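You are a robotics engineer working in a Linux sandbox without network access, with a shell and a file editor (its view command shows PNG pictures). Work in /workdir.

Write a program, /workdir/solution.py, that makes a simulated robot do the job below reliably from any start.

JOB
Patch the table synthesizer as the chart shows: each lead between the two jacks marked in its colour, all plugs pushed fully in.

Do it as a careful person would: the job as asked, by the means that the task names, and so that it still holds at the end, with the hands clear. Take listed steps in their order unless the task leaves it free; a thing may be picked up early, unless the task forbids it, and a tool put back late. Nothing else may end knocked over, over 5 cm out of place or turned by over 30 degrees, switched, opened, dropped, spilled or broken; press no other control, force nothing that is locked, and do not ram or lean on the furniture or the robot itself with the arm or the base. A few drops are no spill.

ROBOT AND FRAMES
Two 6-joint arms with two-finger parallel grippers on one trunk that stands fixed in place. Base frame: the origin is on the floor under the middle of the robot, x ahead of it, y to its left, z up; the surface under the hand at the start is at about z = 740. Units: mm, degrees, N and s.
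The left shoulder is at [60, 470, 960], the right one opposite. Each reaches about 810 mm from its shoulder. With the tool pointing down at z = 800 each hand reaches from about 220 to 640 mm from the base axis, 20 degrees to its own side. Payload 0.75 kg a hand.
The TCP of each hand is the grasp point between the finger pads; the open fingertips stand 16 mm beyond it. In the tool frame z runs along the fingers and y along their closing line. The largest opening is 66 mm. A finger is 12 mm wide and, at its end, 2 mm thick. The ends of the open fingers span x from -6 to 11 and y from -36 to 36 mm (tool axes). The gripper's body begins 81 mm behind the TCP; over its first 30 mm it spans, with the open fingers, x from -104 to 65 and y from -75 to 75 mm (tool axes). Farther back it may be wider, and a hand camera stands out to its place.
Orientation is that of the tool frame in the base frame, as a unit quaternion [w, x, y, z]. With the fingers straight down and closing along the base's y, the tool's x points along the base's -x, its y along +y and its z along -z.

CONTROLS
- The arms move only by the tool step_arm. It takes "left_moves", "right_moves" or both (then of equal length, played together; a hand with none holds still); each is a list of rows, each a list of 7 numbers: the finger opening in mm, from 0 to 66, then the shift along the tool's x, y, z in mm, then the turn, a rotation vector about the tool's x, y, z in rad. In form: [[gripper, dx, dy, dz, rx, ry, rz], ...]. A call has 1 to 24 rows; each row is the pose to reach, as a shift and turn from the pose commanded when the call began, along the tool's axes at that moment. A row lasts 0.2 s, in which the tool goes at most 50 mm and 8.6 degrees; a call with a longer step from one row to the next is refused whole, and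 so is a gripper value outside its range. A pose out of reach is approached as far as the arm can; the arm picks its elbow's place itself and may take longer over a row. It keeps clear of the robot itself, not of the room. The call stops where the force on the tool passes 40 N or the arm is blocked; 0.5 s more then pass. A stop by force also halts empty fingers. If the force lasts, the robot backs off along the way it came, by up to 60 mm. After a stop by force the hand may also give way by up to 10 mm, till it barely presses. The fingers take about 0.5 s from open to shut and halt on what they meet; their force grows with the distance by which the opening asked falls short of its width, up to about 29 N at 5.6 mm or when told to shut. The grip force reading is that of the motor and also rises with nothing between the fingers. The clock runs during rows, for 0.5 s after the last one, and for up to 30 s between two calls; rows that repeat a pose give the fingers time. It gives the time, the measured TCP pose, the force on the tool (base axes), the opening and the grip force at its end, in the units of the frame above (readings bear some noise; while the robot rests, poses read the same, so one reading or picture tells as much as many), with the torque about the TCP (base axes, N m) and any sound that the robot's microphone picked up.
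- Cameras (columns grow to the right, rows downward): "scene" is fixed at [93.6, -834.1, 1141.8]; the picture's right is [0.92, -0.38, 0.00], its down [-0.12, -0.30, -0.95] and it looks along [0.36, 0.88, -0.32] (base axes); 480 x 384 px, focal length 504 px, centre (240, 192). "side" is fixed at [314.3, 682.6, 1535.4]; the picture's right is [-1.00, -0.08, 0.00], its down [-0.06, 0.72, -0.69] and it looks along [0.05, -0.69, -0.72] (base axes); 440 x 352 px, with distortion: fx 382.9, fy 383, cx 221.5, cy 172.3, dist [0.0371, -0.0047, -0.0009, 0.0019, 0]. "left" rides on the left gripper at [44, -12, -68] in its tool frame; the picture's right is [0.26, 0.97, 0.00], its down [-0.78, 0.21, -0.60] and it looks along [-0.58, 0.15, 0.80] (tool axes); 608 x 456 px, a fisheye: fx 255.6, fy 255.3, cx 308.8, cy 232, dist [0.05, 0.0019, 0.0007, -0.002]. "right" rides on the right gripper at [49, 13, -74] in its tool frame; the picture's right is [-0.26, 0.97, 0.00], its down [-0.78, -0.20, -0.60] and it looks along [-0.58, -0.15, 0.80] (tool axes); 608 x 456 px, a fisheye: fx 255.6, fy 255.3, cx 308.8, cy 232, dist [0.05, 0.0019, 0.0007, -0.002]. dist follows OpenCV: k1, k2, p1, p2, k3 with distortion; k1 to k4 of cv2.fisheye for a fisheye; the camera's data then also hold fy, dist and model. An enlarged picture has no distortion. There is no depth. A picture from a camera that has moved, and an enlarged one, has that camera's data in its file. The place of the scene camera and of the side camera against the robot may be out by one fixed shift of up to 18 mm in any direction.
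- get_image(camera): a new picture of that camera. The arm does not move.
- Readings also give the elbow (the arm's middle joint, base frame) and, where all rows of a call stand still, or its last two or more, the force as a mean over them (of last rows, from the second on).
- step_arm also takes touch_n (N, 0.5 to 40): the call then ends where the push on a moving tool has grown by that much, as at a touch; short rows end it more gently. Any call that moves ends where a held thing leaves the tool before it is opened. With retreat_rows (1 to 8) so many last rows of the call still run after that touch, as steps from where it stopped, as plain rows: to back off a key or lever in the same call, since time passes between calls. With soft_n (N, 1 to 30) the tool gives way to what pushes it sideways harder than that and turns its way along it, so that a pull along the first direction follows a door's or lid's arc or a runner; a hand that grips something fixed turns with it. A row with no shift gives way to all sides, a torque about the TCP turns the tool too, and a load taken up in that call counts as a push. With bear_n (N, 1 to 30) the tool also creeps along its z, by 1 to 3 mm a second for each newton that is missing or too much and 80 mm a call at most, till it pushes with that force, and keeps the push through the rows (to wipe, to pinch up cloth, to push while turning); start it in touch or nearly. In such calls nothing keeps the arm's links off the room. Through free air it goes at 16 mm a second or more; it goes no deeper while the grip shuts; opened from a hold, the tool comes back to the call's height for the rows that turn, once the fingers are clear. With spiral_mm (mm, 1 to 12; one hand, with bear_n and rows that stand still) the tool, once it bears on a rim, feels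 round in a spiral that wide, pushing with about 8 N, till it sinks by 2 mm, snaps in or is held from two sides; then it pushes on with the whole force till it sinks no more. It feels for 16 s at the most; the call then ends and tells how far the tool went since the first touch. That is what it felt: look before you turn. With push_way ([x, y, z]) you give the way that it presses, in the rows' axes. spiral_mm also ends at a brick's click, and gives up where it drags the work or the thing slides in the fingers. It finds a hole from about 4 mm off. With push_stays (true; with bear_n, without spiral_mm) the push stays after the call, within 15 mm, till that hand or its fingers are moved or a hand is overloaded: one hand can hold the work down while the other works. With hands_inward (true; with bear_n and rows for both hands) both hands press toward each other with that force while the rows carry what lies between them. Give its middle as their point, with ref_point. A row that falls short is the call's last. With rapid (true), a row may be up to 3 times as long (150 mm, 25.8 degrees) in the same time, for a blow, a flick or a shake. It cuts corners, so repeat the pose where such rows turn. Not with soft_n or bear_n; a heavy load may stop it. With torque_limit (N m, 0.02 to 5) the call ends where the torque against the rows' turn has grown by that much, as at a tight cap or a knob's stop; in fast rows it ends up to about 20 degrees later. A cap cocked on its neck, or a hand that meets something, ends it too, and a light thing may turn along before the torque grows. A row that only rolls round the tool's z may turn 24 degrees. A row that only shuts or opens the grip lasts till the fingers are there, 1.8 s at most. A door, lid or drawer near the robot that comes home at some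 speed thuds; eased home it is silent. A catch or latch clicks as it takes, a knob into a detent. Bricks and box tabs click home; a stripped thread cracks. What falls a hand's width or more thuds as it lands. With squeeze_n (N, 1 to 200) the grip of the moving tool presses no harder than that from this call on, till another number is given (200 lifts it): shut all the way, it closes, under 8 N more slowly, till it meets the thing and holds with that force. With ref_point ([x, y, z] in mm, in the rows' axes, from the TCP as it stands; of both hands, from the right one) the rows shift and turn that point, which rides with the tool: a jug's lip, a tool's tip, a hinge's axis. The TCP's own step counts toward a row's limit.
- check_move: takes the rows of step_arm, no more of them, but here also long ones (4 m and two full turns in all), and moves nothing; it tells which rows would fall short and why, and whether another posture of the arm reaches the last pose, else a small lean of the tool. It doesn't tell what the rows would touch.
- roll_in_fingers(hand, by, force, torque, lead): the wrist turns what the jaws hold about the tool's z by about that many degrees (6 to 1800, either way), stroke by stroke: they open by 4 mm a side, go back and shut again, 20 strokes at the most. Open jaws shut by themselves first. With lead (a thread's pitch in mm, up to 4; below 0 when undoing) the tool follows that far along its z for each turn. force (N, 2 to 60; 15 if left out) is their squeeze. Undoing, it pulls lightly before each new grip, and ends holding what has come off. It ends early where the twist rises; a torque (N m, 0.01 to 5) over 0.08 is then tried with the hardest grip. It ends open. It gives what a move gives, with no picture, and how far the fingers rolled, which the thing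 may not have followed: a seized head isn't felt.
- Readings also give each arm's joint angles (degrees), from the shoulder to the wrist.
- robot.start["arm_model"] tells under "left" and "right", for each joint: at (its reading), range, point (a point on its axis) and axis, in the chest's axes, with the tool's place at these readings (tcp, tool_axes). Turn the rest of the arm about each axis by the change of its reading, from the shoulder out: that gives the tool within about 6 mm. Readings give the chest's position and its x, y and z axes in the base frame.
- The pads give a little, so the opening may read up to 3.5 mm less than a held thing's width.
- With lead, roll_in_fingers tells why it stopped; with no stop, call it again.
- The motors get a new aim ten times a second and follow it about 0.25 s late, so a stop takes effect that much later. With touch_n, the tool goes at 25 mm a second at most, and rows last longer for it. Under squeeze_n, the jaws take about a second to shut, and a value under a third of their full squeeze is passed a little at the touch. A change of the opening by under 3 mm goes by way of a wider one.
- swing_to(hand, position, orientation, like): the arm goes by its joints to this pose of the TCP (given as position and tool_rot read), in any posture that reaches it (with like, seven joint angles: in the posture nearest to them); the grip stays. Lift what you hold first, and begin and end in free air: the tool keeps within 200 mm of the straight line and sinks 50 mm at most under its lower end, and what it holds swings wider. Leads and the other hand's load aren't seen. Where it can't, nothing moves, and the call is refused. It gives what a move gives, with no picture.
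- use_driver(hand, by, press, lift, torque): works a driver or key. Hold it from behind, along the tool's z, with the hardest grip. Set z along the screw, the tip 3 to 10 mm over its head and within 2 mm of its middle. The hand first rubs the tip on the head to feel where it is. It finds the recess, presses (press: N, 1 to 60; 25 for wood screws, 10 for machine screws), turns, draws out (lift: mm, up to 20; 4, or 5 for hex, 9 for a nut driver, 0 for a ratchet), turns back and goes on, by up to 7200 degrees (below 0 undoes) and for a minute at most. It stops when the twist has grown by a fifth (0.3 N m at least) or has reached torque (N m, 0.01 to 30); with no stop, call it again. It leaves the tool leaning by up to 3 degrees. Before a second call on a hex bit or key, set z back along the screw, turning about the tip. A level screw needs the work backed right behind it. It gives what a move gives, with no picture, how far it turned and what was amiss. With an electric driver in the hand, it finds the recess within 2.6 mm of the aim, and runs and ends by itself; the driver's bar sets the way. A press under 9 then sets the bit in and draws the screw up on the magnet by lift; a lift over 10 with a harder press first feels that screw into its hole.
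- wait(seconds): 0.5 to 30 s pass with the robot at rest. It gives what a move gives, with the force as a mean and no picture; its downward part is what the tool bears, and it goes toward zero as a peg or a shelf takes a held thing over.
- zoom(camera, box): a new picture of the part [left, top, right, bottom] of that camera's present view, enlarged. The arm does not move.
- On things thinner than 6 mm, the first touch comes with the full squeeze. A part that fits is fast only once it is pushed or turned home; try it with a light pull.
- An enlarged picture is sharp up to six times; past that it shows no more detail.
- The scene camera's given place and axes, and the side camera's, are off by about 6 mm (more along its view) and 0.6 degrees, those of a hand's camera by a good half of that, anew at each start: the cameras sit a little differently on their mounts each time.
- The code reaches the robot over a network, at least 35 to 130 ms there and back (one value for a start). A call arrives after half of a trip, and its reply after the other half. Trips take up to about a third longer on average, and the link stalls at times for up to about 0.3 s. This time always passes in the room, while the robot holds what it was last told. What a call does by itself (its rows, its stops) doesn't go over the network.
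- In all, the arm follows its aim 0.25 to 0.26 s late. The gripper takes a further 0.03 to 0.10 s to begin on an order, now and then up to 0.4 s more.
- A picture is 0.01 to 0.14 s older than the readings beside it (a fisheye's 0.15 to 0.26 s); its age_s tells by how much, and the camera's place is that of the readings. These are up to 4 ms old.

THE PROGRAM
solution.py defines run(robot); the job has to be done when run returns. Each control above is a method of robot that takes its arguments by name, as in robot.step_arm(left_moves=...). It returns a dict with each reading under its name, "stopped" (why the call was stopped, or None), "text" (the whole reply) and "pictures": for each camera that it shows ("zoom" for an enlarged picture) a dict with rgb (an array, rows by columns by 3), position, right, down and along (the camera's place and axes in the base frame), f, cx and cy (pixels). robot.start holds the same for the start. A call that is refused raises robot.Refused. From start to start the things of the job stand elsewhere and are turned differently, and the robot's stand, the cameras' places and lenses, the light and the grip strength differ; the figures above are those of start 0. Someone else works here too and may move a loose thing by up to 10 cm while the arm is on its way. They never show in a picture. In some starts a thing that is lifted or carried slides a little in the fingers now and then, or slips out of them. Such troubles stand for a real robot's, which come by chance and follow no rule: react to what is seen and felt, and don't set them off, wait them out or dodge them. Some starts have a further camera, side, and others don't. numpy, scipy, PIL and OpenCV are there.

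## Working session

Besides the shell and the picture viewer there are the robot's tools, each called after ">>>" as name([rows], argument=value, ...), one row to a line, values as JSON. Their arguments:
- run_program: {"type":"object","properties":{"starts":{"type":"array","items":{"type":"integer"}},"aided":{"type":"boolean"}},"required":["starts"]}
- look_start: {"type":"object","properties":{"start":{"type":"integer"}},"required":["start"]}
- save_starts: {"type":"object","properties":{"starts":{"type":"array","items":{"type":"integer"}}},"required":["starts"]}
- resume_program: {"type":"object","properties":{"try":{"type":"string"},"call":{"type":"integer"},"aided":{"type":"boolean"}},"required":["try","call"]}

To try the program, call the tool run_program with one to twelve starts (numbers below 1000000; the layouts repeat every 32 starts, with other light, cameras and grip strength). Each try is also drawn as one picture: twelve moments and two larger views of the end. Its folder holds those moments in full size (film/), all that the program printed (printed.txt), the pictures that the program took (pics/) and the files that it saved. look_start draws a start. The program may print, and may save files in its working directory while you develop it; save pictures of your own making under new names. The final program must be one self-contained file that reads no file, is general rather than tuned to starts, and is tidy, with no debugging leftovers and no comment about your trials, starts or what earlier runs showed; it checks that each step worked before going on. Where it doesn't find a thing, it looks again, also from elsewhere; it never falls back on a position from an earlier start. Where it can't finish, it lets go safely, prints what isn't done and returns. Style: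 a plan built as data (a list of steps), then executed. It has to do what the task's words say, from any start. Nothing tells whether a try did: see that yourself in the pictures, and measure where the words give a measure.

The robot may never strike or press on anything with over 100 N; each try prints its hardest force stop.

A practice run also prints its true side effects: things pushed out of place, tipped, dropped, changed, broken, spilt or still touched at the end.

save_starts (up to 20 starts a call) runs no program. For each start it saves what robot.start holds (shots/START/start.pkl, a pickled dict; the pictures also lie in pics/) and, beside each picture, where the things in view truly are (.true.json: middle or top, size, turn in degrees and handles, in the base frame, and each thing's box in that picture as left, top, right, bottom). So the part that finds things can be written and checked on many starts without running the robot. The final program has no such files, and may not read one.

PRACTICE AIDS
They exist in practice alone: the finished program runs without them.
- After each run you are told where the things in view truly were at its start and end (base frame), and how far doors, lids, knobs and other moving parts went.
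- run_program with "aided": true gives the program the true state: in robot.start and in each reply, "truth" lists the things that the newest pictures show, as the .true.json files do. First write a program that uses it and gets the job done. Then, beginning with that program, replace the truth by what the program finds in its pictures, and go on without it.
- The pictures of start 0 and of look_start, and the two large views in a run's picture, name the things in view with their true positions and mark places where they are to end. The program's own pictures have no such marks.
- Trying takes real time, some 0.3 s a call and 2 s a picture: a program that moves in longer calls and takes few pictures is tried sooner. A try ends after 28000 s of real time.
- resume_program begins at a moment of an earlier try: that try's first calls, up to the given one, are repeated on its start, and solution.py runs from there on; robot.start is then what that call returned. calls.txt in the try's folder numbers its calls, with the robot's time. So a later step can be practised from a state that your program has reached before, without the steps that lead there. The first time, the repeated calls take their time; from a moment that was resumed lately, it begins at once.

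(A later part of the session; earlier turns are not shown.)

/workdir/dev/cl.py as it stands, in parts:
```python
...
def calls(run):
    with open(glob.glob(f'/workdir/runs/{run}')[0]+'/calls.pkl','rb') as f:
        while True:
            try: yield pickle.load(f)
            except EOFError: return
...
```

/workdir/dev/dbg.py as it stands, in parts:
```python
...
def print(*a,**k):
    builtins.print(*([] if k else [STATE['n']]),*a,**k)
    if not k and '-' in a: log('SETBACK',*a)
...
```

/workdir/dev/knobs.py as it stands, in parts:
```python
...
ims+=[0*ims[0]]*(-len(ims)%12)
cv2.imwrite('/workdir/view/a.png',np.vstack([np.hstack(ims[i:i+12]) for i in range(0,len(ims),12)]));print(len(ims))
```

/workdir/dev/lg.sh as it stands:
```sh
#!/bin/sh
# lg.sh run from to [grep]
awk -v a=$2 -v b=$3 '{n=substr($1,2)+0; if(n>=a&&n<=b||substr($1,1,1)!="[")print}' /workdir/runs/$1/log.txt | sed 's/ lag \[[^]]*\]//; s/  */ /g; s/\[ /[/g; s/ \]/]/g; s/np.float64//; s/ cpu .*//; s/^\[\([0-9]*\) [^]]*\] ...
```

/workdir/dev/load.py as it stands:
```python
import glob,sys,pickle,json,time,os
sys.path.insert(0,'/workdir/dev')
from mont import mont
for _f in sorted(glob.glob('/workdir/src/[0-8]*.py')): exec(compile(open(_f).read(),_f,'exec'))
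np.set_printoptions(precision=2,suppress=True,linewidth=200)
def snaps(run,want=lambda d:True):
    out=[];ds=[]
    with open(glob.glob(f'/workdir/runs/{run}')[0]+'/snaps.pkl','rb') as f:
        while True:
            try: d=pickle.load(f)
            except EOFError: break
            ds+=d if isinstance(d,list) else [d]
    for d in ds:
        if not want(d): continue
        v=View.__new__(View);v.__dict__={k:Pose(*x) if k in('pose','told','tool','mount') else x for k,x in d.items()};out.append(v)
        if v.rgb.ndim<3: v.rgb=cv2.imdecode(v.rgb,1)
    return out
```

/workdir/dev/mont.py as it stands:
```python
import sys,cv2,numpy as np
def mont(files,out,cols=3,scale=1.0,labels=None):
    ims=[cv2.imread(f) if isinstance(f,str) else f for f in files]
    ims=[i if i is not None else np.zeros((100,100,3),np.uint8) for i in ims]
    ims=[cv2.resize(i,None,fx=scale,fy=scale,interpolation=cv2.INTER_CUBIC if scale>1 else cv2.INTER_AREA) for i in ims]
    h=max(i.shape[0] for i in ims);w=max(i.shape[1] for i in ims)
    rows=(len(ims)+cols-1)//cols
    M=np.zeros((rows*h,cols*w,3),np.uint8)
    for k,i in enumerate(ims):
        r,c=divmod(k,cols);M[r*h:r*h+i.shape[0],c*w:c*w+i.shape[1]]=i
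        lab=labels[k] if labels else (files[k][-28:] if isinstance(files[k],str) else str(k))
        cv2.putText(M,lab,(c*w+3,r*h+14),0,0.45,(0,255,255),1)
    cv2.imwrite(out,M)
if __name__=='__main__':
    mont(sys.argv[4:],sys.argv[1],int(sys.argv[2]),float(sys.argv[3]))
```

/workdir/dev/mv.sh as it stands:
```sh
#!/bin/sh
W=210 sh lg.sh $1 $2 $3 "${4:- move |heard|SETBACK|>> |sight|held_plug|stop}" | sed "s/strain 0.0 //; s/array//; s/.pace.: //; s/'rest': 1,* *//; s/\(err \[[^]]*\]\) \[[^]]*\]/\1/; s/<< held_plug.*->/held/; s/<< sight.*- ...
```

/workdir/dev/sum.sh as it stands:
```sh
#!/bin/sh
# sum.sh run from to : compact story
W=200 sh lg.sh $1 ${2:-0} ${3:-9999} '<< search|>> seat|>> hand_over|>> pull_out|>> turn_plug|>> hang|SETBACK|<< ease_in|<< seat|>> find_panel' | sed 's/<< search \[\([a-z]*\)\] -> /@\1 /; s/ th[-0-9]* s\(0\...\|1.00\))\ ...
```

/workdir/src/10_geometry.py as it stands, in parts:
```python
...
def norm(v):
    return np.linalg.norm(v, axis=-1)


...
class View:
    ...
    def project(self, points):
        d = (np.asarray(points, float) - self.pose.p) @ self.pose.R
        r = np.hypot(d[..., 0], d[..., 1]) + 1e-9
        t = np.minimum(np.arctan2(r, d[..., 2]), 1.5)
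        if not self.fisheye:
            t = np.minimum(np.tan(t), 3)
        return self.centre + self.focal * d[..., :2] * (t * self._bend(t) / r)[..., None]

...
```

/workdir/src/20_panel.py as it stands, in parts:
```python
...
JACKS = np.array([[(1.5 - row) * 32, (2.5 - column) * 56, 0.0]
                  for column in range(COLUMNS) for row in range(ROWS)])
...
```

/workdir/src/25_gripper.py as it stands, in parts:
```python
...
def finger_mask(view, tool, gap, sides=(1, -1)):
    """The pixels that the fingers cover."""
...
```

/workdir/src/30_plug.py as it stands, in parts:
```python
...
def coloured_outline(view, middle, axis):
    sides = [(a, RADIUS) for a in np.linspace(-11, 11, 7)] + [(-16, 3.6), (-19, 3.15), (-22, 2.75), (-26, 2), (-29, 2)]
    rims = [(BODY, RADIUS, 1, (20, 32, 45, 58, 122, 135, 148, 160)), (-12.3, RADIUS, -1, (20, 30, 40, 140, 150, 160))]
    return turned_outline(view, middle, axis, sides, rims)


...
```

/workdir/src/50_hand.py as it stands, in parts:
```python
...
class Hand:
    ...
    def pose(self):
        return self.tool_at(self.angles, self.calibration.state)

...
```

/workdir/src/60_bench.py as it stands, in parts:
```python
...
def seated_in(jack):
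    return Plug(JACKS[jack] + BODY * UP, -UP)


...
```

>>> run_program(starts=[394,379,393,401,389,395,397,404,390,384,386,382])

```text
start 394: the program ran to its end; ended at 907 s after 673 calls; force stops 0; side effects: none; picture: runs/034_start394/film.png
truly, at the start (base frame, mm): red patch lead middle [298.0, -212.0, 743.0]; red plug middle [296.0, -115.0, 746.0], turned 8.0 degrees; red plug middle [334.0, -122.0, 746.0], turned 46.0 degrees; yellow patch lead middle [420.0, 493.0, 743.0]; yellow plug middle [393.0, 400.0, 746.0], turned 28.0 degrees; yellow plug middle [431.0, 396.0, 746.0], turned 127.0 degrees; pink patch lead middle [662.0, 445.0, 743.0]; pink plug middle [606.0, 366.0, 746.0], turned -9.0 degrees; pink plug middle [640.0, 350.0, 746.0], turned 137.0 degrees; green patch lead middle [322.0, -120.0, 744.0]; green plug middle [319.0, -23.0, 746.0], turned -9.0 degrees; green plug middle [356.0, -30.0, 746.0], turned -7.0 degrees; purple patch lead middle [554.0, -207.0, 743.0]; purple plug middle [543.0, -111.0, 746.0], turned 151.0 degrees; purple plug middle [581.0, -114.0, 746.0], turned 16.0 degrees; blue patch lead middle [349.0, 445.0, 743.0]
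truly, at the end (base frame, mm): red patch lead middle [555.0, 182.0, 845.0]; red plug middle [508.0, 140.0, 807.0], turned 29.0 degrees; red plug middle [510.0, 252.0, 807.0], turned -59.0 degrees; yellow patch lead middle [512.0, 157.0, 854.0]; yellow plug middle [478.0, 252.0, 807.0], turned 175.0 degrees; yellow plug middle [508.0, 84.0, 807.0], turned -86.0 degrees; pink patch lead middle [437.0, 197.0, 829.0]; pink plug middle [477.0, 196.0, 807.0], turned -171.0 degrees; pink plug middle [414.0, 253.0, 807.0], turned 1.0 degrees; green patch lead middle [505.0, 188.0, 831.0]; green plug middle [445.0, 197.0, 808.0], turned 10.0 degrees; green plug middle [476.0, 140.0, 807.0], turned 0.0 degrees; purple patch lead middle [470.0, 122.0, 865.0]; purple plug middle [413.0, 197.0, 807.0], turned 27.0 degrees; purple plug middle [475.0, 29.0, 807.0], turned 9.0 degrees; blue patch lead middle [487.0, 105.0, 856.0]
673 All leads are patched.

start 379: the program ran to its end; ended at 943 s after 741 calls; force stops 0; side effects: none; picture: runs/034_start379/film.png
truly, at the start (base frame, mm): red patch lead middle [462.0, -426.0, 743.0]; red plug middle [452.0, -330.0, 746.0], turned 123.0 degrees; red plug middle [490.0, -333.0, 746.0], turned 15.0 degrees; yellow patch lead middle [464.0, 293.0, 743.0]; yellow plug middle [443.0, 199.0, 746.0], turned 32.0 degrees; yellow plug middle [481.0, 198.0, 746.0], turned 132.0 degrees; pink patch lead middle [685.0, 239.0, 743.0]; pink plug middle [640.0, 153.0, 746.0], turned -1.0 degrees; pink plug middle [676.0, 142.0, 746.0], turned 145.0 degrees; green patch lead middle [347.0, -410.0, 743.0]; green plug middle [351.0, -313.0, 746.0], turned 7.0 degrees; green plug middle [388.0, -322.0, 746.0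], turned 155.0 degrees; purple patch lead middle [671.0, -460.0, 743.0]; purple plug middle [639.0, -368.0, 746.0], turned 164.0 degrees; purple plug middle [677.0, -363.0, 746.0], turned 29.0 degrees; blue patch lead middle [390.0, 254.0, 743.0]
truly, at the end (base frame, mm): red patch lead middle [573.0, -6.0, 860.0]; red plug middle [541.0, 55.0, 807.0], turned -3.0 degrees; red plug middle [527.0, -56.0, 807.0], turned 1.0 degrees; yellow patch lead middle [540.0, -26.0, 859.0]; yellow plug middle [519.0, -112.0, 807.0], turned 107.0 degrees; yellow plug middle [509.0, 59.0, 807.0], turned 165.0 degrees; pink patch lead middle [511.0, 63.0, 866.0]; pink plug middle [502.0, 3.0, 807.0], turned -157.0 degrees; pink plug middle [446.0, 67.0, 807.0], turned -47.0 degrees; green patch lead middle [524.0, -12.0, 874.0]; green plug middle [471.0, 8.0, 807.0], turned -24.0 degrees; green plug middle [495.0, -52.0, 807.0], turned -1.0 degrees; purple patch lead middle [442.0, -55.0, 832.0]; purple plug middle [480.0, -163.0, 807.0], turned 14.0 degrees; purple plug middle [439.0, 12.0, 807.0], turned -150.0 degrees; blue patch lead middle [501.0, -89.0, 857.0]
253 patch pink - the fingers stand 0.0 mm apart, which is not a plug
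410 patch blue - the fingers stand 1.2 mm apart, which is not a plug
741 All leads are patched.

start 393: the program ran to its end; ended at 974 s after 748 calls; force stops 0; side effects: none; picture: runs/034_start393/film.png
truly, at the start (base frame, mm): red patch lead middle [436.0, -306.0, 743.0]; red plug middle [413.0, -212.0, 746.0], turned 101.0 degrees; red plug middle [451.0, -211.0, 746.0], turned 53.0 degrees; yellow patch lead middle [451.0, 440.0, 744.0]; yellow plug middle [439.0, 345.0, 746.0], turned 3.0 degrees; yellow plug middle [473.0, 344.0, 746.0], turned 4.0 degrees; pink patch lead middle [634.0, 440.0, 745.0]; pink plug middle [650.0, 343.0, 746.0], turned 12.0 degrees; pink plug middle [685.0, 359.0, 746.0], turned 22.0 degrees; green patch lead middle [355.0, -296.0, 743.0]; green plug middle [332.0, -201.0, 746.0], turned 23.0 degrees; green plug middle [370.0, -200.0, 746.0], turned 171.0 degrees; purple patch lead middle [583.0, -288.0, 743.0]; purple plug middle [599.0, -195.0, 746.0], turned -5.0 degrees; purple plug middle [628.0, -200.0, 746.0], turned 140.0 degrees; blue patch lead middle [408.0, 450.0, 744.0]
truly, at the end (base frame, mm): red patch lead middle [548.0, 154.0, 841.0]; red plug middle [516.0, 96.0, 807.0], turned 160.0 degrees; red plug middle [505.0, 208.0, 807.0], turned 8.0 degrees; yellow patch lead middle [501.0, 138.0, 855.0]; yellow plug middle [521.0, 41.0, 807.0], turned 142.0 degrees; yellow plug middle [473.0, 204.0, 807.0], turned 168.0 degrees; pink patch lead middle [482.0, 205.0, 861.0]; pink plug middle [478.0, 149.0, 807.0], turned -173.0 degrees; pink plug middle [409.0, 198.0, 807.0], turned 16.0 degrees; green patch lead middle [487.0, 130.0, 881.0]; green plug middle [484.0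, 93.0, 807.0], turned 15.0 degrees; green plug middle [446.0, 146.0, 807.0], turned 92.0 degrees; purple patch lead middle [477.0, 75.0, 865.0]; purple plug middle [495.0, -18.0, 807.0], turned 27.0 degrees; purple plug middle [415.0, 143.0, 808.0], turned -105.0 degrees; blue patch lead middle [492.0, 33.0, 827.0]
748 All leads are patched.

start 401: the program ran to its end; ended at 1001 s after 716 calls; force stops 0; side effects: none; picture: runs/034_start401/film.png
truly, at the start (base frame, mm): red patch lead middle [392.0, -241.0, 743.0]; red plug middle [377.0, -145.0, 746.0], turned 126.0 degrees; red plug middle [415.0, -147.0, 746.0], turned 18.0 degrees; yellow patch lead middle [418.0, 447.0, 743.0]; yellow plug middle [394.0, 353.0, 746.0], turned 30.0 degrees; yellow plug middle [432.0, 351.0, 746.0], turned 130.0 degrees; pink patch lead middle [571.0, 472.0, 743.0]; pink plug middle [549.0, 378.0, 746.0], turned 16.0 degrees; pink plug middle [586.0, 376.0, 746.0], turned 156.0 degrees; green patch lead middle [293.0, -266.0, 743.0]; green plug middle [289.0, -168.0, 746.0], turned 12.0 degrees; green plug middle [327.0, -175.0, 746.0], turned 160.0 degrees; purple patch lead middle [555.0, -241.0, 744.0]; purple plug middle [571.0, -146.0, 746.0], turned -22.0 degrees; purple plug middle [606.0, -158.0, 746.0], turned -21.0 degrees; blue patch lead middle [316.0, 471.0, 743.0]
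truly, at the end (base frame, mm): red patch lead middle [511.0, 203.0, 846.0]; red plug middle [477.0, 146.0, 807.0], turned 152.0 degrees; red plug middle [464.0, 257.0, 807.0], turned 25.0 degrees; yellow patch lead middle [483.0, 177.0, 855.0]; yellow plug middle [433.0, 253.0, 807.0], turned -172.0 degrees; yellow plug middle [483.0, 90.0, 807.0], turned -59.0 degrees; pink patch lead middle [434.0, 245.0, 882.0]; pink plug middle [439.0, 198.0, 807.0], turned -167.0 degrees; pink plug middle [369.0, 247.0, 807.0], turned 12.0 degrees; green patch lead middle [466.0, 186.0, 855.0]; green plug middle [445.0, 142.0, 807.0], turned 179.0 degrees; green plug middle [407.0, 194.0, 807.0], turned -38.0 degrees; purple patch lead middle [420.0, 104.0, 857.0]; purple plug middle [457.0, 31.0, 807.0], turned 26.0 degrees; purple plug middle [375.0, 191.0, 807.0], turned 23.0 degrees; blue patch lead middle [460.0, 107.0, 858.0]
51 patch red - the plug is out of reach
716 All leads are patched.

start 389: the program ran to its end; ended at 924 s after 702 calls; force stops 0; side effects: none; picture: runs/034_start389/film.png
truly, at the start (base frame, mm): red patch lead middle [426.0, -372.0, 744.0]; red plug middle [379.0, -288.0, 746.0], turned -166.0 degrees; red plug middle [431.0, -272.0, 746.0], turned -172.0 degrees; yellow patch lead middle [416.0, 342.0, 743.0]; yellow plug middle [401.0, 247.0, 746.0], turned 51.0 degrees; yellow plug middle [439.0, 248.0, 746.0], turned 118.0 degrees; pink patch lead middle [609.0, 287.0, 743.0]; pink plug middle [559.0, 204.0, 746.0], turned -5.0 degrees; pink plug middle [595.0, 191.0, 746.0], turned 142.0 degrees; green patch lead middle [389.0, -364.0, 745.0]; green plug middle [307.0, -324.0, 746.0], turned -106.0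 degrees; green plug middle [327.0, -292.0, 747.0], turned -105.0 degrees; purple patch lead middle [608.0, -365.0, 743.0]; purple plug middle [600.0, -268.0, 746.0], turned 160.0 degrees; purple plug middle [638.0, -273.0, 746.0], turned 28.0 degrees; blue patch lead middle [303.0, 297.0, 743.0]
truly, at the end (base frame, mm): red patch lead middle [462.0, 51.0, 850.0]; red plug middle [423.0, 106.0, 807.0], turned -9.0 degrees; red plug middle [421.0, -6.0, 807.0], turned 8.0 degrees; yellow patch lead middle [432.0, 24.0, 851.0]; yellow plug middle [391.0, 106.0, 807.0], turned 167.0 degrees; yellow plug middle [420.0, -62.0, 807.0], turned -81.0 degrees; pink patch lead middle [403.0, 76.0, 854.0]; pink plug middle [390.0, 50.0, 807.0], turned 152.0 degrees; pink plug middle [327.0, 108.0, 807.0], turned -24.0 degrees; green patch lead middle [420.0, 35.0, 867.0]; green plug middle [358.0, 51.0, 807.0], turned -143.0 degrees; green plug middle [389.0, -5.0, 807.0], turned -156.0 degrees; purple patch lead middle [341.0, -18.0, 837.0]; purple plug middle [386.0, -117.0, 807.0], turned 20.0 degrees; purple plug middle [326.0, 52.0, 807.0], turned -160.0 degrees; blue patch lead middle [400.0, -40.0, 856.0]
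619 patch orange - the plug lies askew in the fingers
702 All leads are patched.

start 395: the program ran to its end; ended at 992 s after 729 calls; force stops 0; side effects: none; picture: runs/034_start395/film.png
truly, at the start (base frame, mm): red patch lead middle [451.0, -346.0, 743.0]; red plug middle [447.0, -249.0, 746.0], turned 116.0 degrees; red plug middle [485.0, -255.0, 746.0], turned 12.0 degrees; yellow patch lead middle [361.0, 338.0, 745.0]; yellow plug middle [344.0, 243.0, 746.0], turned 179.0 degrees; yellow plug middle [382.0, 243.0, 746.0], turned -166.0 degrees; pink patch lead middle [626.0, 339.0, 743.0]; pink plug middle [665.0, 250.0, 746.0], turned 53.0 degrees; pink plug middle [696.0, 271.0, 746.0], turned -167.0 degrees; green patch lead middle [375.0, -352.0, 743.0]; green plug middle [338.0, -262.0, 746.0], turned 31.0 degrees; green plug middle [375.0, -255.0, 746.0], turned -180.0 degrees; purple patch lead middle [614.0, -365.0, 743.0]; purple plug middle [591.0, -270.0, 746.0], turned 158.0 degrees; purple plug middle [629.0, -269.0, 746.0], turned 23.0 degrees; blue patch lead middle [384.0, 261.0, 743.0]
truly, at the end (base frame, mm): red patch lead middle [584.0, 95.0, 856.0]; red plug middle [537.0, 146.0, 807.0], turned 18.0 degrees; red plug middle [553.0, 36.0, 807.0], turned 22.0 degrees; yellow patch lead middle [561.0, 68.0, 852.0]; yellow plug middle [561.0, -19.0, 807.0], turned 119.0 degrees; yellow plug middle [505.0, 142.0, 807.0], turned 163.0 degrees; pink patch lead middle [520.0, 109.0, 861.0]; pink plug middle [513.0, 86.0, 807.0], turned -180.0 degrees; pink plug middle [442.0, 133.0, 807.0], turned 56.0 degrees; green patch lead middle [542.0, 73.0, 870.0]; green plug middle [482.0, 82.0, 807.0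], turned 1.0 degrees; green plug middle [521.0, 31.0, 807.0], turned 15.0 degrees; purple patch lead middle [507.0, 4.0, 878.0]; purple plug middle [450.0, 77.0, 807.0], turned 28.0 degrees; purple plug middle [538.0, -79.0, 807.0], turned 6.0 degrees; blue patch lead middle [527.0, -28.0, 837.0]
729 All leads are patched.

start 397: the program ran to its end; ended at 965 s after 744 calls; force stops 0; side effects: none; picture: runs/034_start397/film.png
truly, at the start (base frame, mm): red patch lead middle [408.0, -265.0, 743.0]; red plug middle [387.0, -171.0, 746.0], turned 130.0 degrees; red plug middle [425.0, -170.0, 746.0], turned 21.0 degrees; yellow patch lead middle [373.0, 415.0, 743.0]; yellow plug middle [370.0, 319.0, 746.0], turned 46.0 degrees; yellow plug middle [407.0, 325.0, 746.0], turned 137.0 degrees; pink patch lead middle [548.0, 420.0, 746.0]; pink plug middle [578.0, 329.0, 746.0], turned 175.0 degrees; pink plug middle [593.0, 341.0, 747.0], turned -111.0 degrees; green patch lead middle [306.0, -168.0, 743.0]; green plug middle [282.0, -74.0, 746.0], turned 24.0 degrees; green plug middle [320.0, -72.0, 746.0], turned 172.0 degrees; purple patch lead middle [665.0, -211.0, 743.0]; purple plug middle [635.0, -118.0, 746.0], turned 162.0 degrees; purple plug middle [673.0, -114.0, 746.0], turned 27.0 degrees; blue patch lead middle [315.0, 442.0, 743.0]
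truly, at the end (base frame, mm): red patch lead middle [538.0, 144.0, 849.0]; red plug middle [496.0, 199.0, 807.0], turned 18.0 degrees; red plug middle [496.0, 88.0, 807.0], turned 43.0 degrees; yellow patch lead middle [506.0, 118.0, 852.0]; yellow plug middle [464.0, 199.0, 807.0], turned -166.0 degrees; yellow plug middle [497.0, 32.0, 807.0], turned -83.0 degrees; pink patch lead middle [471.0, 204.0, 846.0]; pink plug middle [464.0, 144.0, 807.0], turned 4.0 degrees; pink plug middle [400.0, 200.0, 807.0], turned -29.0 degrees; green patch lead middle [490.0, 132.0, 869.0]; green plug middle [433.0, 143.0, 807.0], turned 19.0 degrees; green plug middle [464.0, 88.0, 807.0], turned 12.0 degrees; purple patch lead middle [415.0, 78.0, 833.0]; purple plug middle [464.0, -24.0, 807.0], turned 19.0 degrees; purple plug middle [400.0, 144.0, 807.0], turned 28.0 degrees; blue patch lead middle [475.0, 52.0, 858.0]
187 patch yellow - the fingers stand 0.0 mm apart, which is not a plug
479 patch purple - the plug first had to be laid within easier reach
744 All leads are patched.

start 404: the program ran to its end; ended at 919 s after 706 calls; force stops 0; side effects: none; picture: runs/034_start404/film.png
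truly, at the start (base frame, mm): red patch lead middle [425.0, -459.0, 743.0]; red plug middle [413.0, -363.0, 746.0], turned 123.0 degrees; red plug middle [451.0, -366.0, 746.0], turned 15.0 degrees; yellow patch lead middle [420.0, 235.0, 744.0]; yellow plug middle [444.0, 144.0, 746.0], turned -156.0 degrees; yellow plug middle [471.0, 152.0, 746.0], turned -157.0 degrees; pink patch lead middle [684.0, 269.0, 743.0]; pink plug middle [655.0, 176.0, 746.0], turned 9.0 degrees; pink plug middle [693.0, 172.0, 746.0], turned 156.0 degrees; green patch lead middle [334.0, -448.0, 743.0]; green plug middle [334.0, -350.0, 746.0], turned 9.0 degrees; green plug middle [371.0, -358.0, 746.0], turned 157.0 degrees; purple patch lead middle [633.0, -431.0, 743.0]; purple plug middle [588.0, -345.0, 746.0], turned 172.0 degrees; purple plug middle [625.0, -335.0, 746.0], turned 37.0 degrees; blue patch lead middle [377.0, 242.0, 744.0]
truly, at the end (base frame, mm): red patch lead middle [541.0, 6.0, 844.0]; red plug middle [504.0, -58.0, 807.0], turned 3.0 degrees; red plug middle [506.0, 54.0, 807.0], turned 78.0 degrees; yellow patch lead middle [511.0, -28.0, 858.0]; yellow plug middle [504.0, -114.0, 807.0], turned 110.0 degrees; yellow plug middle [474.0, 54.0, 807.0], turned 156.0 degrees; pink patch lead middle [489.0, 35.0, 853.0]; pink plug middle [473.0, -2.0, 807.0], turned -170.0 degrees; pink plug middle [410.0, 55.0, 807.0], turned -60.0 degrees; green patch lead middle [495.0, -19.0, 877.0]; green plug middle [441.0, -1.0, 807.0], turned -32.0 degrees; green plug middle [472.0, -58.0, 807.0], turned 6.0 degrees; purple patch lead middle [459.0, -80.0, 871.0]; purple plug middle [409.0, -1.0, 807.0], turned 20.0 degrees; purple plug middle [471.0, -169.0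, 807.0], turned 3.0 degrees; blue patch lead middle [445.0, -122.0, 837.0]
706 All leads are patched.

start 390: the program ran to its end; ended at 1125 s after 858 calls; force stops 0; side effects: none; picture: runs/034_start390/film.png
truly, at the start (base frame, mm): red patch lead middle [513.0, -332.0, 743.0]; red plug middle [480.0, -240.0, 746.0], turned -176.0 degrees; red plug middle [513.0, -237.0, 746.0], turned 30.0 degrees; yellow patch lead middle [449.0, 344.0, 743.0]; yellow plug middle [471.0, 250.0, 746.0], turned 57.0 degrees; yellow plug middle [506.0, 266.0, 746.0], turned 157.0 degrees; pink patch lead middle [647.0, 379.0, 743.0]; pink plug middle [649.0, 282.0, 746.0], turned 28.0 degrees; pink plug middle [686.0, 291.0, 746.0], turned 174.0 degrees; green patch lead middle [382.0, -361.0, 743.0]; green plug middle [376.0, -264.0, 746.0], turned 13.0 degrees; green plug middle [414.0, -270.0, 746.0], turned 161.0 degrees; purple patch lead middle [690.0, -303.0, 743.0]; purple plug middle [697.0, -206.0, 746.0], turned 140.0 degrees; purple plug middle [733.0, -217.0, 746.0], turned 5.0 degrees; blue patch lead middle [374.0, 348.0, 743.0]
truly, at the end (base frame, mm): red patch lead middle [589.0, 101.0, 854.0]; red plug middle [546.0, 147.0, 807.0], turned -103.0 degrees; red plug middle [552.0, 35.0, 807.0], turned 34.0 degrees; yellow patch lead middle [560.0, 65.0, 853.0]; yellow plug middle [514.0, 145.0, 807.0], turned -174.0 degrees; yellow plug middle [555.0, -21.0, 807.0], turned -91.0 degrees; pink patch lead middle [525.0, 139.0, 863.0]; pink plug middle [517.0, 89.0, 807.0], turned -176.0 degrees; pink plug middle [451.0, 142.0, 807.0], turned 21.0 degrees; green patch lead middle [542.0, 79.0, 872.0]; green plug middle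 [486.0, 87.0, 807.0], turned -1.0 degrees; green plug middle [520.0, 33.0, 807.0], turned 9.0 degrees; purple patch lead middle [513.0, 13.0, 865.0]; purple plug middle [454.0, 86.0, 807.0], turned 29.0 degrees; purple plug middle [526.0, -78.0, 807.0], turned 26.0 degrees; blue patch lead middle [537.0, -16.0, 845.0]
197 patch red - the fingers stand 8.6 mm apart, which is not a plug
577 patch purple - the plug first had to be laid within easier reach
858 All leads are patched.

start 384: the program ran to its end; ended at 908 s after 695 calls; force stops 0; side effects: none; picture: runs/034_start384/film.png
truly, at the start (base frame, mm): red patch lead middle [408.0, -335.0, 743.0]; red plug middle [402.0, -239.0, 746.0], turned 121.0 degrees; red plug middle [439.0, -244.0, 746.0], turned 13.0 degrees; yellow patch lead middle [393.0, 324.0, 743.0]; yellow plug middle [392.0, 227.0, 746.0], turned 44.0 degrees; yellow plug middle [429.0, 235.0, 746.0], turned 144.0 degrees; pink patch lead middle [623.0, 323.0, 743.0]; pink plug middle [596.0, 229.0, 746.0], turned 10.0 degrees; pink plug middle [634.0, 226.0, 746.0], turned 157.0 degrees; green patch lead middle [275.0, -318.0, 743.0]; green plug middle [303.0, -225.0, 746.0], turned -23.0 degrees; green plug middle [336.0, -243.0, 746.0], turned 107.0 degrees; purple patch lead middle [605.0, -277.0, 743.0]; purple plug middle [598.0, -180.0, 746.0], turned 149.0 degrees; purple plug middle [636.0, -185.0, 746.0], turned 14.0 degrees; blue patch lead middle [300.0, 315.0, 743.0]
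truly, at the end (base frame, mm): red patch lead middle [520.0, 80.0, 861.0]; red plug middle [484.0, 136.0, 807.0], turned -3.0 degrees; red plug middle [478.0, 25.0, 809.0], turned 5.0 degrees; yellow patch lead middle [447.0, 22.0, 829.0]; yellow plug middle [452.0, 138.0, 807.0], turned 162.0 degrees; yellow plug middle [475.0, -31.0, 807.0], turned -76.0 degrees; pink patch lead middle [451.0, 119.0, 885.0]; pink plug middle [449.0, 82.0, 807.0], turned 178.0 degrees; pink plug middle [389.0, 142.0, 807.0], turned 5.0 degrees; green patch lead middle [455.0, 57.0, 881.0]; green plug middle [446.0, 26.0, 807.0], turned -3.0 degrees; green plug middle [417.0, 84.0, 807.0], turned 59.0 degrees; purple patch lead middle [419.0, 9.0, 847.0]; purple plug middle [440.0, -85.0, 807.0], turned 17.0 degrees; purple plug middle [385.0, 86.0, 807.0], turned -180.0 degrees; blue patch lead middle [456.0, -26.0, 833.0]
695 All leads are patched.

start 386: the program ran to its end; ended at 875 s after 658 calls; force stops 0; side effects: none; picture: runs/034_start386/film.png
truly, at the start (base frame, mm): red patch lead middle [494.0, -340.0, 743.0]; red plug middle [444.0, -259.0, 746.0], turned 140.0 degrees; red plug middle [479.0, -243.0, 746.0], turned 46.0 degrees; yellow patch lead middle [457.0, 396.0, 743.0]; yellow plug middle [447.0, 300.0, 746.0], turned 54.0 degrees; yellow plug middle [484.0, 303.0, 746.0], turned 121.0 degrees; pink patch lead middle [650.0, 288.0, 743.0]; pink plug middle [629.0, 194.0, 746.0], turned 13.0 degrees; pink plug middle [666.0, 192.0, 746.0], turned 160.0 degrees; green patch lead middle [388.0, -327.0, 743.0]; green plug middle [364.0, -233.0, 746.0], turned 24.0 degrees; green plug middle [402.0, -231.0, 746.0], turned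 172.0 degrees; purple patch lead middle [668.0, -315.0, 743.0]; purple plug middle [616.0, -233.0, 746.0], turned 177.0 degrees; purple plug middle [652.0, -219.0, 746.0], turned 42.0 degrees; blue patch lead middle [362.0, 337.0, 743.0]
truly, at the end (base frame, mm): red patch lead middle [521.0, 93.0, 852.0]; red plug middle [493.0, 39.0, 807.0], turned 24.0 degrees; red plug middle [482.0, 150.0, 807.0], turned 64.0 degrees; yellow patch lead middle [501.0, 71.0, 855.0]; yellow plug middle [498.0, -17.0, 807.0], turned 137.0 degrees; yellow plug middle [451.0, 147.0, 807.0], turned 160.0 degrees; pink patch lead middle [466.0, 131.0, 856.0]; pink plug middle [455.0, 91.0, 807.0], turned 178.0 degrees; pink plug middle [387.0, 141.0, 807.0], turned -30.0 degrees; green patch lead middle [469.0, 73.0, 867.0]; green plug middle [461.0, 36.0, 807.0], turned 25.0 degrees; green plug middle [424.0, 88.0, 807.0], turned 60.0 degrees; purple patch lead middle [446.0, 17.0, 864.0]; purple plug middle [471.0, -76.0, 807.0], turned 1.0 degrees; purple plug middle [392.0, 86.0, 807.0], turned -151.0 degrees; blue patch lead middle [466.0, -30.0, 826.0]
658 All leads are patched.

start 382: the program ran to its end; ended at 948 s after 698 calls; force stops 0; side effects: none; picture: runs/034_start382/film.png
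truly, at the start (base frame, mm): red patch lead middle [433.0, -341.0, 743.0]; red plug middle [411.0, -248.0, 746.0], turned 44.0 degrees; red plug middle [444.0, -245.0, 746.0], turned 33.0 degrees; yellow patch lead middle [377.0, 228.0, 746.0]; yellow plug middle [349.0, 139.0, 746.0], turned 37.0 degrees; yellow plug middle [382.0, 157.0, 746.0], turned -159.0 degrees; pink patch lead middle [625.0, 337.0, 743.0]; pink plug middle [607.0, 242.0, 746.0], turned 15.0 degrees; pink plug middle [645.0, 242.0, 746.0], turned 162.0 degrees; green patch lead middle [310.0, -320.0, 742.0]; green plug middle [336.0, -226.0, 746.0], turned -27.0 degrees; green plug middle [370.0, -244.0, 746.0], turned -27.0 degrees; purple patch lead middle [611.0, -326.0, 743.0]; purple plug middle [606.0, -229.0, 746.0], turned 120.0 degrees; purple plug middle [644.0, -235.0, 746.0], turned 38.0 degrees; blue patch lead middle [356.0, 327.0, 743.0]
truly, at the end (base frame, mm): red patch lead middle [588.0, 88.0, 857.0]; red plug middle [548.0, 141.0, 807.0], turned -3.0 degrees; red plug middle [549.0, 29.0, 807.0], turned 31.0 degrees; yellow patch lead middle [560.0, 60.0, 845.0]; yellow plug middle [549.0, -27.0, 807.0], turned 86.0 degrees; yellow plug middle [516.0, 141.0, 807.0], turned -180.0 degrees; pink patch lead middle [528.0, 143.0, 852.0]; pink plug middle [453.0, 141.0, 807.0], turned 165.0 degrees; pink plug middle [516.0, 85.0, 807.0], turned 178.0 degrees; green patch lead middle [539.0, 72.0, 874.0]; green plug middle [485.0, 85.0, 807.0], turned -11.0 degrees; green plug middle [516.0, 29.0, 807.0], turned 24.0 degrees; purple patch lead middle [505.0, 14.0, 854.0]; purple plug middle [517.0, -83.0, 807.0], turned 5.0 degrees; purple plug middle [453.0, 85.0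, 807.0], turned -151.0 degrees; blue patch lead middle [527.0, -7.0, 845.0]
698 All leads are patched.
```

```bash
cd /workdir/dev; sh sum.sh 034_start384 | head -8; W=250 sh lg.sh 034_start384 0 999 "heights_of"; cat t_insp2.py; cat st_seat.py
```

```text
0 FINDPANEL 19 FINDPANEL
44 @red [r, [23 -246 -47] [0.06 0.98 -0.17] 0.91 turn hang 66 seat8r th42 T OK
82 @red [r, [43 -191 -33] [-0.25 -0.58 -0.78] 0.79 92 RELAY T 107 pull4l 118 seat0l th40 T OK
133 @yellow [l, [-48 229 -48] [0.22 -0.97 -0.07] 0.90 turn hang 156 seat1l th40 T OK
173 @yellow [l, [84 211 -35] [-0.31 0.61 -0.73] 0.87 turn 196 seat12l th38 T OK
215 @pink [l, [154 241 -49] [-0.04 -1. 0.01] 0.82 turn hang 238 seat5l th40 T OK
256 @pink [l, [46 212 -34] [-0.3 0.57 -0.77] 0.88 265 seat3l th40 T OK
283 @green [r, [-114 -233 -48] [0.43 0.89 -0.12] 0.92 turn hang 306 seat9r th39 T OK
686 << heights_of_plugs [r, [12, 16, 17, 20, 19, 21, 15]] -> [0.25 -1. 0.25 -1.25 -0.5 0. 0.]
693 << heights_of_plugs [l, [8, 0, 1, 5, 3, 9, 6, 11, 7]] -> [1. 0. 0. 0. 0.5 0. 0. 0. 0.]
from load import *
from t_black import hid
P=dict(red=(0,8),yellow=(1,12),pink=(3,5),green=(6,9),blue=(11,16),purple=(7,17),black=(19,20),orange=(15,21))
J={j:c for c,js in P.items() for j in js}
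steps=np.arange(-1.5,12,.25)
for run in sys.argv[1:]:
  last=None
  for v in snaps(run,lambda d:not d['fisheye'] and d['by']=='heights_of_plugs'):
    if last is None or v.hand!=last.hand or v.n>last.n+4: fits=[]
    last=v;F=colour_fields(v,hid(v));js=[j for j in sorted(J) if (j<12)==(v.hand=='left')]
    fits.append([standing_in(v,F[J[j]],j,steps) for j in js])
    fit=np.linalg.norm(np.maximum(fits,0),axis=0)-0.01*np.abs(steps)
    if len(fits)>1: print(run[-7:],v.n,len(fits),' '.join('%d:%.1f/%d'%(j,steps[f.argmax()],100*f.max()) for j,f in zip(js,fit)))
import re,sys,glob,numpy as np
from load import JACKS,about_z
for run in sorted(sum([glob.glob(f'/workdir/runs/{a}*') for a in sys.argv[1:]],[])):
    out=[];cur=None;panel=[450,0,795,0]
    for l in open(run+'/log.txt'):
        m=re.search(r'panel \[\s*(\S+)\s+(\S+)\s+(\S+?)\s*\] (\S+)',l)
        if m: panel=[float(x) for x in m.groups()]
        m=re.search(r'^\[(\d+).*>> seat \[(.), .*th(-?\d+).*\), (\d+)',l)
        if m:
            p=about_z(np.radians(panel[3]))@JACKS[int(m[4])]+panel[:3];r=np.hypot(p[0]-60,p[1]-(470 if m[2]=='l' else -470))
            cur=[f'{m[4]}{m[2]} r{r:.0f} th{m[3]}',''];out.append(cur);k=0
        if cur:
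            m=re.search(r"'pace': 3, 'push': array\(\[.*,\s*(-\d+)",l)
            if m: k=-int(m[1])
            m=re.search(r'<< ease_in .*\), (-?\d+), .*-> (.)',l)
            if m: cur[1]+=m[2]+(f'{k} f{m[1]}' if m[2]=='T' else '')
            if '<< seat' in l: cur[1]+=f' s{k}';cur=None
            elif 'SETBACK' in l: cur[1]+=' X';cur=None
    print(run[-11:],' | '.join(' '.join(c) for c in out))
```

```bash
cd /workdir/dev && sh mv.sh 034_start384 66 80; cat > jackview.py <<'E'
# jackview.py run jack lo hi : crops of a jack's foot over time with the outline of a plug that is home
from load import *
run=sys.argv[1];jk=int(sys.argv[2]);lo,hi=int(sys.argv[3]),int(sys.argv[4]);minres=float(sys.argv[5]) if len(sys.argv)>5 else 2
ims=[]
for v in snaps(run,lambda d:lo<=d['n']<=hi):
        K=JACKS[jk]+[0,0,10];u=v.project(K);H,W=v.rgb.shape[:2]
        res=v.focal[0]/norm(v.pose.p-K)
        if res<minres or not(20<u[0]<W-20 and 20<u[1]<H-20) or (K-v.pose.p)@v.pose.R[:,2]<0: continue
        if finger_mask(v,v.tool,v.gap)[int(u[1]),int(u[0])]: continue
        s=4.5/res;M=np.float32([[s,0,100-s*u[0]],[0,s,100-s*u[1]]]);im=cv2.warpAffine(v.rgb,M,(200,200),flags=cv2.INTER_CUBIC)[...,::-1].copy()
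        p=seated_in(jk)
        for q in coloured_outline(v,p.middle,p.axis)[:,0]: cv2.circle(im,tuple(int(round(x)) for x in (q-u)*s+100),0,(255,255,0),-1)
        cv2.putText(im,'%d'%(v.n),(2,14),0,.55,(0,255,255),2);ims.append(im)
ims=ims[::len(ims)//40+1]
ims+=[0*ims[0]]*(-len(ims)%8)
cv2.imwrite('/workdir/view/a.png',np.vstack([np.hstack(ims[i:i+8]) for i in range(0,len(ims),8)]));print(len(ims))
E
python3 jackview.py 034_start384 8 77 999 2
```

```text
66 held Plug([6.5 0.1 6.2] [0.67 -0. 0.74] th42 s0.56)
66 >> seat [r, Plug([6.5 0.1 6.2] [0.67 -0. 0.74] th42 s0.56), 8, red]
67 r move [38 25 60] err [2. -0.3 2.5] F [-0.2, 0.0, 1.0] gap 10 33 {32}
69 r move [55 28 33] err [2.1 -1. -0.] F [-3.7, -6.0, 0.4] gap 10 33 {15, }
71 held Plug([6.5 0. 6.4] [0.67 -0.01 0.74] th42 s0.61)
72 r move [54 28 28] err [1.1 -0.2 -0.4] F [0.8, 2.3, 2.2] gap 10 32 {3}
73 r move [53 29 23] err [-0.3 -0. -1.1] F [0.0, 0.8, 2.5] gap 10 32 {3, push: ([-0., -0., -2.])}
74 r move [53 29 22] err [-0.2 0.1 -0.5] F [-7.7, -7.6, 3.2] gap 10 33 {3, push: ([0.46, 0.17, -2.74])}
75 TEXT heard: snap
75 r move [52 29 12] err [-1.3 0.5 0.6] F [-0.2, 2.9, 11] gap 10 33 {3, push: ([0, 0, -10])}
76 r move [52 28 13] err [0.3 -0.7 1.4] F [-0.6, -7.1, -8.1] gap 10 33 {push: ([0., 0., 0.])}
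77 r move [53 29 15] err [0. 0. 0.] F [-1.6, -2.5, -0.4] gap 20 0.1 {opening: 21}
78 r move [-6.3 17 113] err [-1.2 0.8 1.] F [1.1, 1.9, -3.2] gap 20 0.0 {25}
79 >> plug_in [red]
79 >> search [red]
80 r move [28 -229 138] err [-2.6 -0.3 -2.6] F [0.2, 0.8, 0.6] gap 65 0.1 {opening: 66}
8
```

View /workdir/view/a.png

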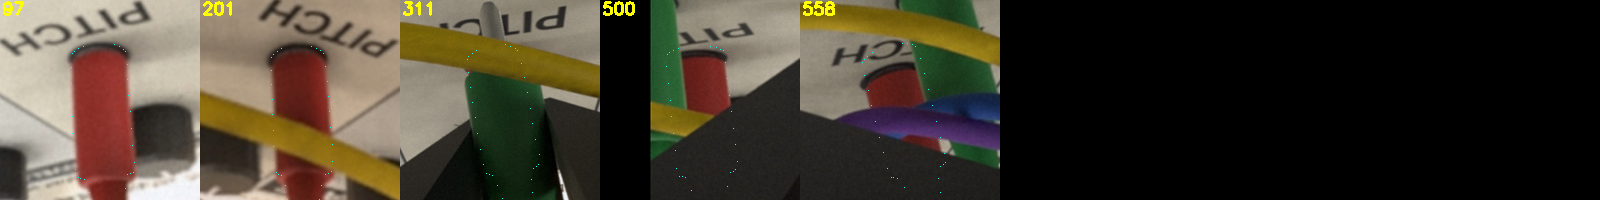

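```bash
cd /workdir/dev && cat > st_letgo.py <<'E'
import pickle,glob,sys,numpy as np
np.set_printoptions(precision=1,suppress=True,linewidth=200)
rows=[];names=[]
for f in sorted(sum((glob.glob('/workdir/runs/%s*/calls.pkl'%r) for r in sys.argv[1:]),[])):
    F=open(f,'rb');C=[]
    while 1:
        try: C.append(pickle.load(F))
        except Exception: break
    for i,c in enumerate(C[:-3]):
        if 'snap' in c['reply']['text'] and c['by'] in('seat','press_home'):
            h=c['hand'];k=next(k for k in range(i+1,len(C)) if C[k]['opening']>0)
            P=[np.array(C[j]['reply'][h+'_position']) for j in(i,k-1,k)];W=[np.array(C[j]['reply'][h+'_wrist_force']) for j in(i,k-1,k)]
            r=np.hypot(P[0][0]-60,P[0][1]-(470 if h=='left' else -470))
            rows.append([r,W[0][2],W[1][2],W[2][2],P[1][2]-P[0][2],P[2][2]-P[1][2],np.hypot(*(P[2]-P[1])[:2]),np.hypot(*W[1][:2]),np.hypot(*W[2][:2])]);names.append((f.split('/')[-2],c['n'],h[0],c['tag']))
A=np.array(rows);print(len(A),'r Fpush Fease Fopen dz_ease dz_open dxy_open Fxy_ease Fxy_open');print(np.percentile(A,[0,1,5,25,50,75,95,99,100],axis=0))
for lo in range(400,700,40):
    B=A[(A[:,0]>=lo)&(A[:,0]<lo+40)]
    if len(B): print(lo,len(B),B.mean(0),B.std(0))
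for i in np.argsort(-A[:,4])[:10]: print(names[i],A[i])
E
python3 st_letgo.py 029 030 031 034
```

```text
588 r Fpush Fease Fopen dz_ease dz_open dxy_open Fxy_ease Fxy_open
[[376.1   8.7  -9.1  -2.2  -0.9  -4.6   0.    0.1   0.1]
 [416.7   9.4  -7.3  -1.7  -0.4  -1.5   0.    0.4   0.1]
 [449.4  10.2  -5.4  -1.3  -0.2  -0.4   0.1   0.7   0.3]
 [516.4  12.2  -1.8  -0.8   0.    0.    0.2   1.6   0.9]
 [588.   13.5   0.2  -0.3   0.1   0.2   0.5   3.    1.7]
 [628.5  14.5   2.1   0.1   0.2   0.6   0.9   4.9   2.9]
 [697.8  17.1   4.2   0.8   0.5   1.7   2.1   8.6   5.6]
 [709.   18.7   5.7   1.8   0.6   4.1   3.3  13.7   7.5]
 [729.2  23.    7.    4.2   1.5   6.2   4.8  21.2   8.7]]
400 20 [427.3  13.6   2.3  -0.   -0.1   0.3   0.6   2.7   0.9] [9.9 3.1 2.2 0.6 0.1 0.4 0.4 2.  0.5]
440 51 [463.   13.6   0.4  -0.4   0.    0.2   0.5   3.    1.1] [11.2  2.2  2.4  0.6  0.1  0.3  0.3  1.8  0.6]
480 78 [501.9  13.3   0.9  -0.3   0.1   0.2   0.5   3.3   1.2] [9.8 2.2 2.7 0.6 0.2 0.4 0.4 1.9 0.6]
520 66 [541.6  13.4   0.8  -0.2   0.1   0.4   0.7   3.1   1.6] [12.1  2.3  2.6  0.8  0.2  0.5  0.6  2.1  0.9]
560 125 [581.9  13.4  -0.3  -0.3   0.2   0.4   0.6   3.    1.7] [11.9  1.8  2.8  0.7  0.2  0.5  0.5  1.8  1. ]
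600 117 [617.   13.2  -0.5  -0.4   0.1   0.4   0.7   3.    2.5] [11.5  1.5  2.9  0.6  0.2  0.7  0.6  2.2  1.4]
640 63 [658.7  13.6  -1.   -0.3   0.1   0.3   0.8   4.4   3.5] [13.5  1.5  3.1  0.7  0.3  1.3  1.   2.7  2.1]
680 63 [697.1  14.5  -1.4   0.    0.2   0.8   1.2   7.1   3.9] [8.9 2.  3.1 1.  0.3 1.7 1.  5.  2.2]
('034_start384', 75, 'r', 'red') [648.1  11.5  -8.1  -0.4   1.5   1.5   1.4   7.1   3. ]
('029_start294', 197, 'l', 'yellow') [696.4  13.9  -4.6   0.5   0.8   0.3   2.1   2.1   3. ]
('029_start326', 191, 'l', 'yellow') [695.6  12.7  -4.6  -1.    0.8   1.    1.6  10.1   1.3]
('029_start326', 158, 'l', 'yellow') [555.7  14.1  -4.9  -0.3   0.8   1.3   1.5   7.6   1.7]
('029_start301', 537, 'r', 'purple') [699.2  18.6  -1.8   3.3   0.8   0.7   2.    0.3   3.5]
('034_start382', 214, 'l', 'yellow') [697.7  13.4  -6.9   0.2   0.7   0.6   0.4   4.8   1.8]
('034_start384', 642, 'r', 'orange') [496.6  18.   -3.9  -0.7   0.6   0.6   0.6   4.5   2.6]
('029_start294', 297, 'r', 'green') [677.   13.4  -5.1  -0.7   0.6   1.6   1.9  10.6   1.5]
('029_start70', 227, 'l', 'pink') [591.4  11.5   1.7  -0.8   0.6   0.1   0.4   1.6   1.3]
('030_start358', 594, 'r', 'black') [599.6  15.3  -8.   -0.3   0.6   1.1   1.    0.7   1.7]
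```

```bash
cd /workdir/dev && sh mv.sh 031_start361 186 194; sh mv.sh 031_start361 198 226 " move " | cut -c1-90; python3 jackview.py 031_start361 1 190 999 1.2
```

```text
186 held Plug([3.6 -0.1 1.7] [0.69 0. 0.73] th43 s0.59)
187 l move [23 141 23] err [1.1 0.9 -0.3] F [-2.0, 1.6, 1.2] gap 10 27 {3}
188 l move [23 140 18] err [0.6 0.3 -1.1] F [1.0, -0.8, 3.3] gap 10 28 {3, push: ([-0., -0., -2.])}
189 l move [23 140 17] err [0.3 0.2 0.3] F [2.6, 0.0, 3.8] gap 10 27 {3, push: ([-0.93, -0.6 , -2.74])}
190 TEXT heard: snap
190 l move [23 140 8.6] err [0.4 0.2 2.] F [-6.4, 3.8, 15] gap 10 28 {3, push: ([0, 0, -10])}
191 l move [22 140 8.7] err [-0.3 -0.2 0.1] F [-3.2, 1.1, 0.3] gap 10 27 {push: ([0., 0., 0.])}
192 l move [24 139 9.9] err [0. 0. 0.] F [0.0, -0.6, -0.3] gap 20 0.0 {opening: 21}
193 l move [-39 140 101] err [-0.4 1. -3.2] F [-0.1, 0.4, -2.8] gap 20 0.0 {25}
194 >> plug_in [yellow]
194 >> search [yellow]
199 l move [-18 248 -15] err [-1.9 0.4 0.9] F [1.6, -1.2, 1.4] gap 31 0.1 {opening: 32}
201 l move [-11 247 -29] err [-0.6 -1.6 0.] F [-3.8, 1.5, 1.2] gap 20 0.1 {opening: 21, 12
202 l move [-8. 248 -46] err [0.8 -0.8 1.2] F [-4.1, 1.3, 0.9] gap 20 0.1 {8, push: ([0., 
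203 l move [-7.1 247 -46] err [0. 0. 0.] F [-4.5, 0.7, 1.1] gap 10 28 {opening: 0, squeeze
204 l move [-10 248 -17] err [-1.7 0.5 -5.2] F [0.0, 0.2, -2.5] gap 10 28 {20}
205 l move [-14 192 102] err [1.1 -0.8 -1.] F [1.0, 0.1, 1.4] gap 10 28 {32}
207 l move [-15 192 39] err [0.5 -1.1 1.3] F [0.7, 0.5, 1.4] gap 10 27 {32}
208 l move [-15 191 14] err [0.3 -0.5 -0.1] F [0.4, -0.6, 2.9] gap 11 5.1 {squeeze_n: 4, }
209 l move [-14 187 -19] err [1.2 3. -0.3] F [-5.5, 8.0, 5.8] gap 11 5.1 {6, push: ([0., 0
210 l move [-18 196 -19] err [-2.3 0.4 -2.2] F [5.1, -1.1, -3.2] gap 10 27 {squeeze_n: 200
211 l move [-15 199 50] err [0.4 -0.3 -2.6] F [1.2, 0.3, -3.9] gap 10 28 
214 l move [32 -22 58] err [-1.2 3.4 -1.4] F [0.7, -1.4, 1.5] gap 10 28 {32}
216 l move [53 -25 35] err [1.9 2.9 -0.5] F [-4.2, 5.3, 0.1] gap 10 28 {15, }
219 l move [53 -27 31] err [0.9 0.3 0.6] F [1.0, -0.4, 2.0] gap 10 28 {3}
220 l move [52 -28 27] err [0.3 0.1 0.2] F [-0.9, 0.8, 6.1] gap 10 28 {3, push: ([-0., -0.
221 l move [51 -28 25] err [-0.2 0.2 -0.4] F [0.3, -1.2, 1.9] gap 10 28 {3, push: ([-0.47,
222 l move [51 -28 24] err [-0.1 0.2 -0.6] F [-4.4, 3.7, 4.1] gap 10 28 {3, push: ([0.54, 
223 l move [52 -28 14] err [0.1 0.1 0.4] F [-6.3, 5.8, 15] gap 10 28 {3, push: ([0, 0, -10
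224 l move [51 -28 14] err [-0.3 -0.3 0.1] F [-2.8, 1.2, -0.6] gap 10 27 {push: ([0., 0., 
225 l move [52 -28 14] err [0. 0. 0.] F [-1.0, 0.9, 0.3] gap 20 0.1 {opening: 21}
226 l move [-5.1 -22 111] err [-0.1 -0.6 -3.1] F [-1.0, 0.7, -3.0] gap 20 0.1 {25}
32
```

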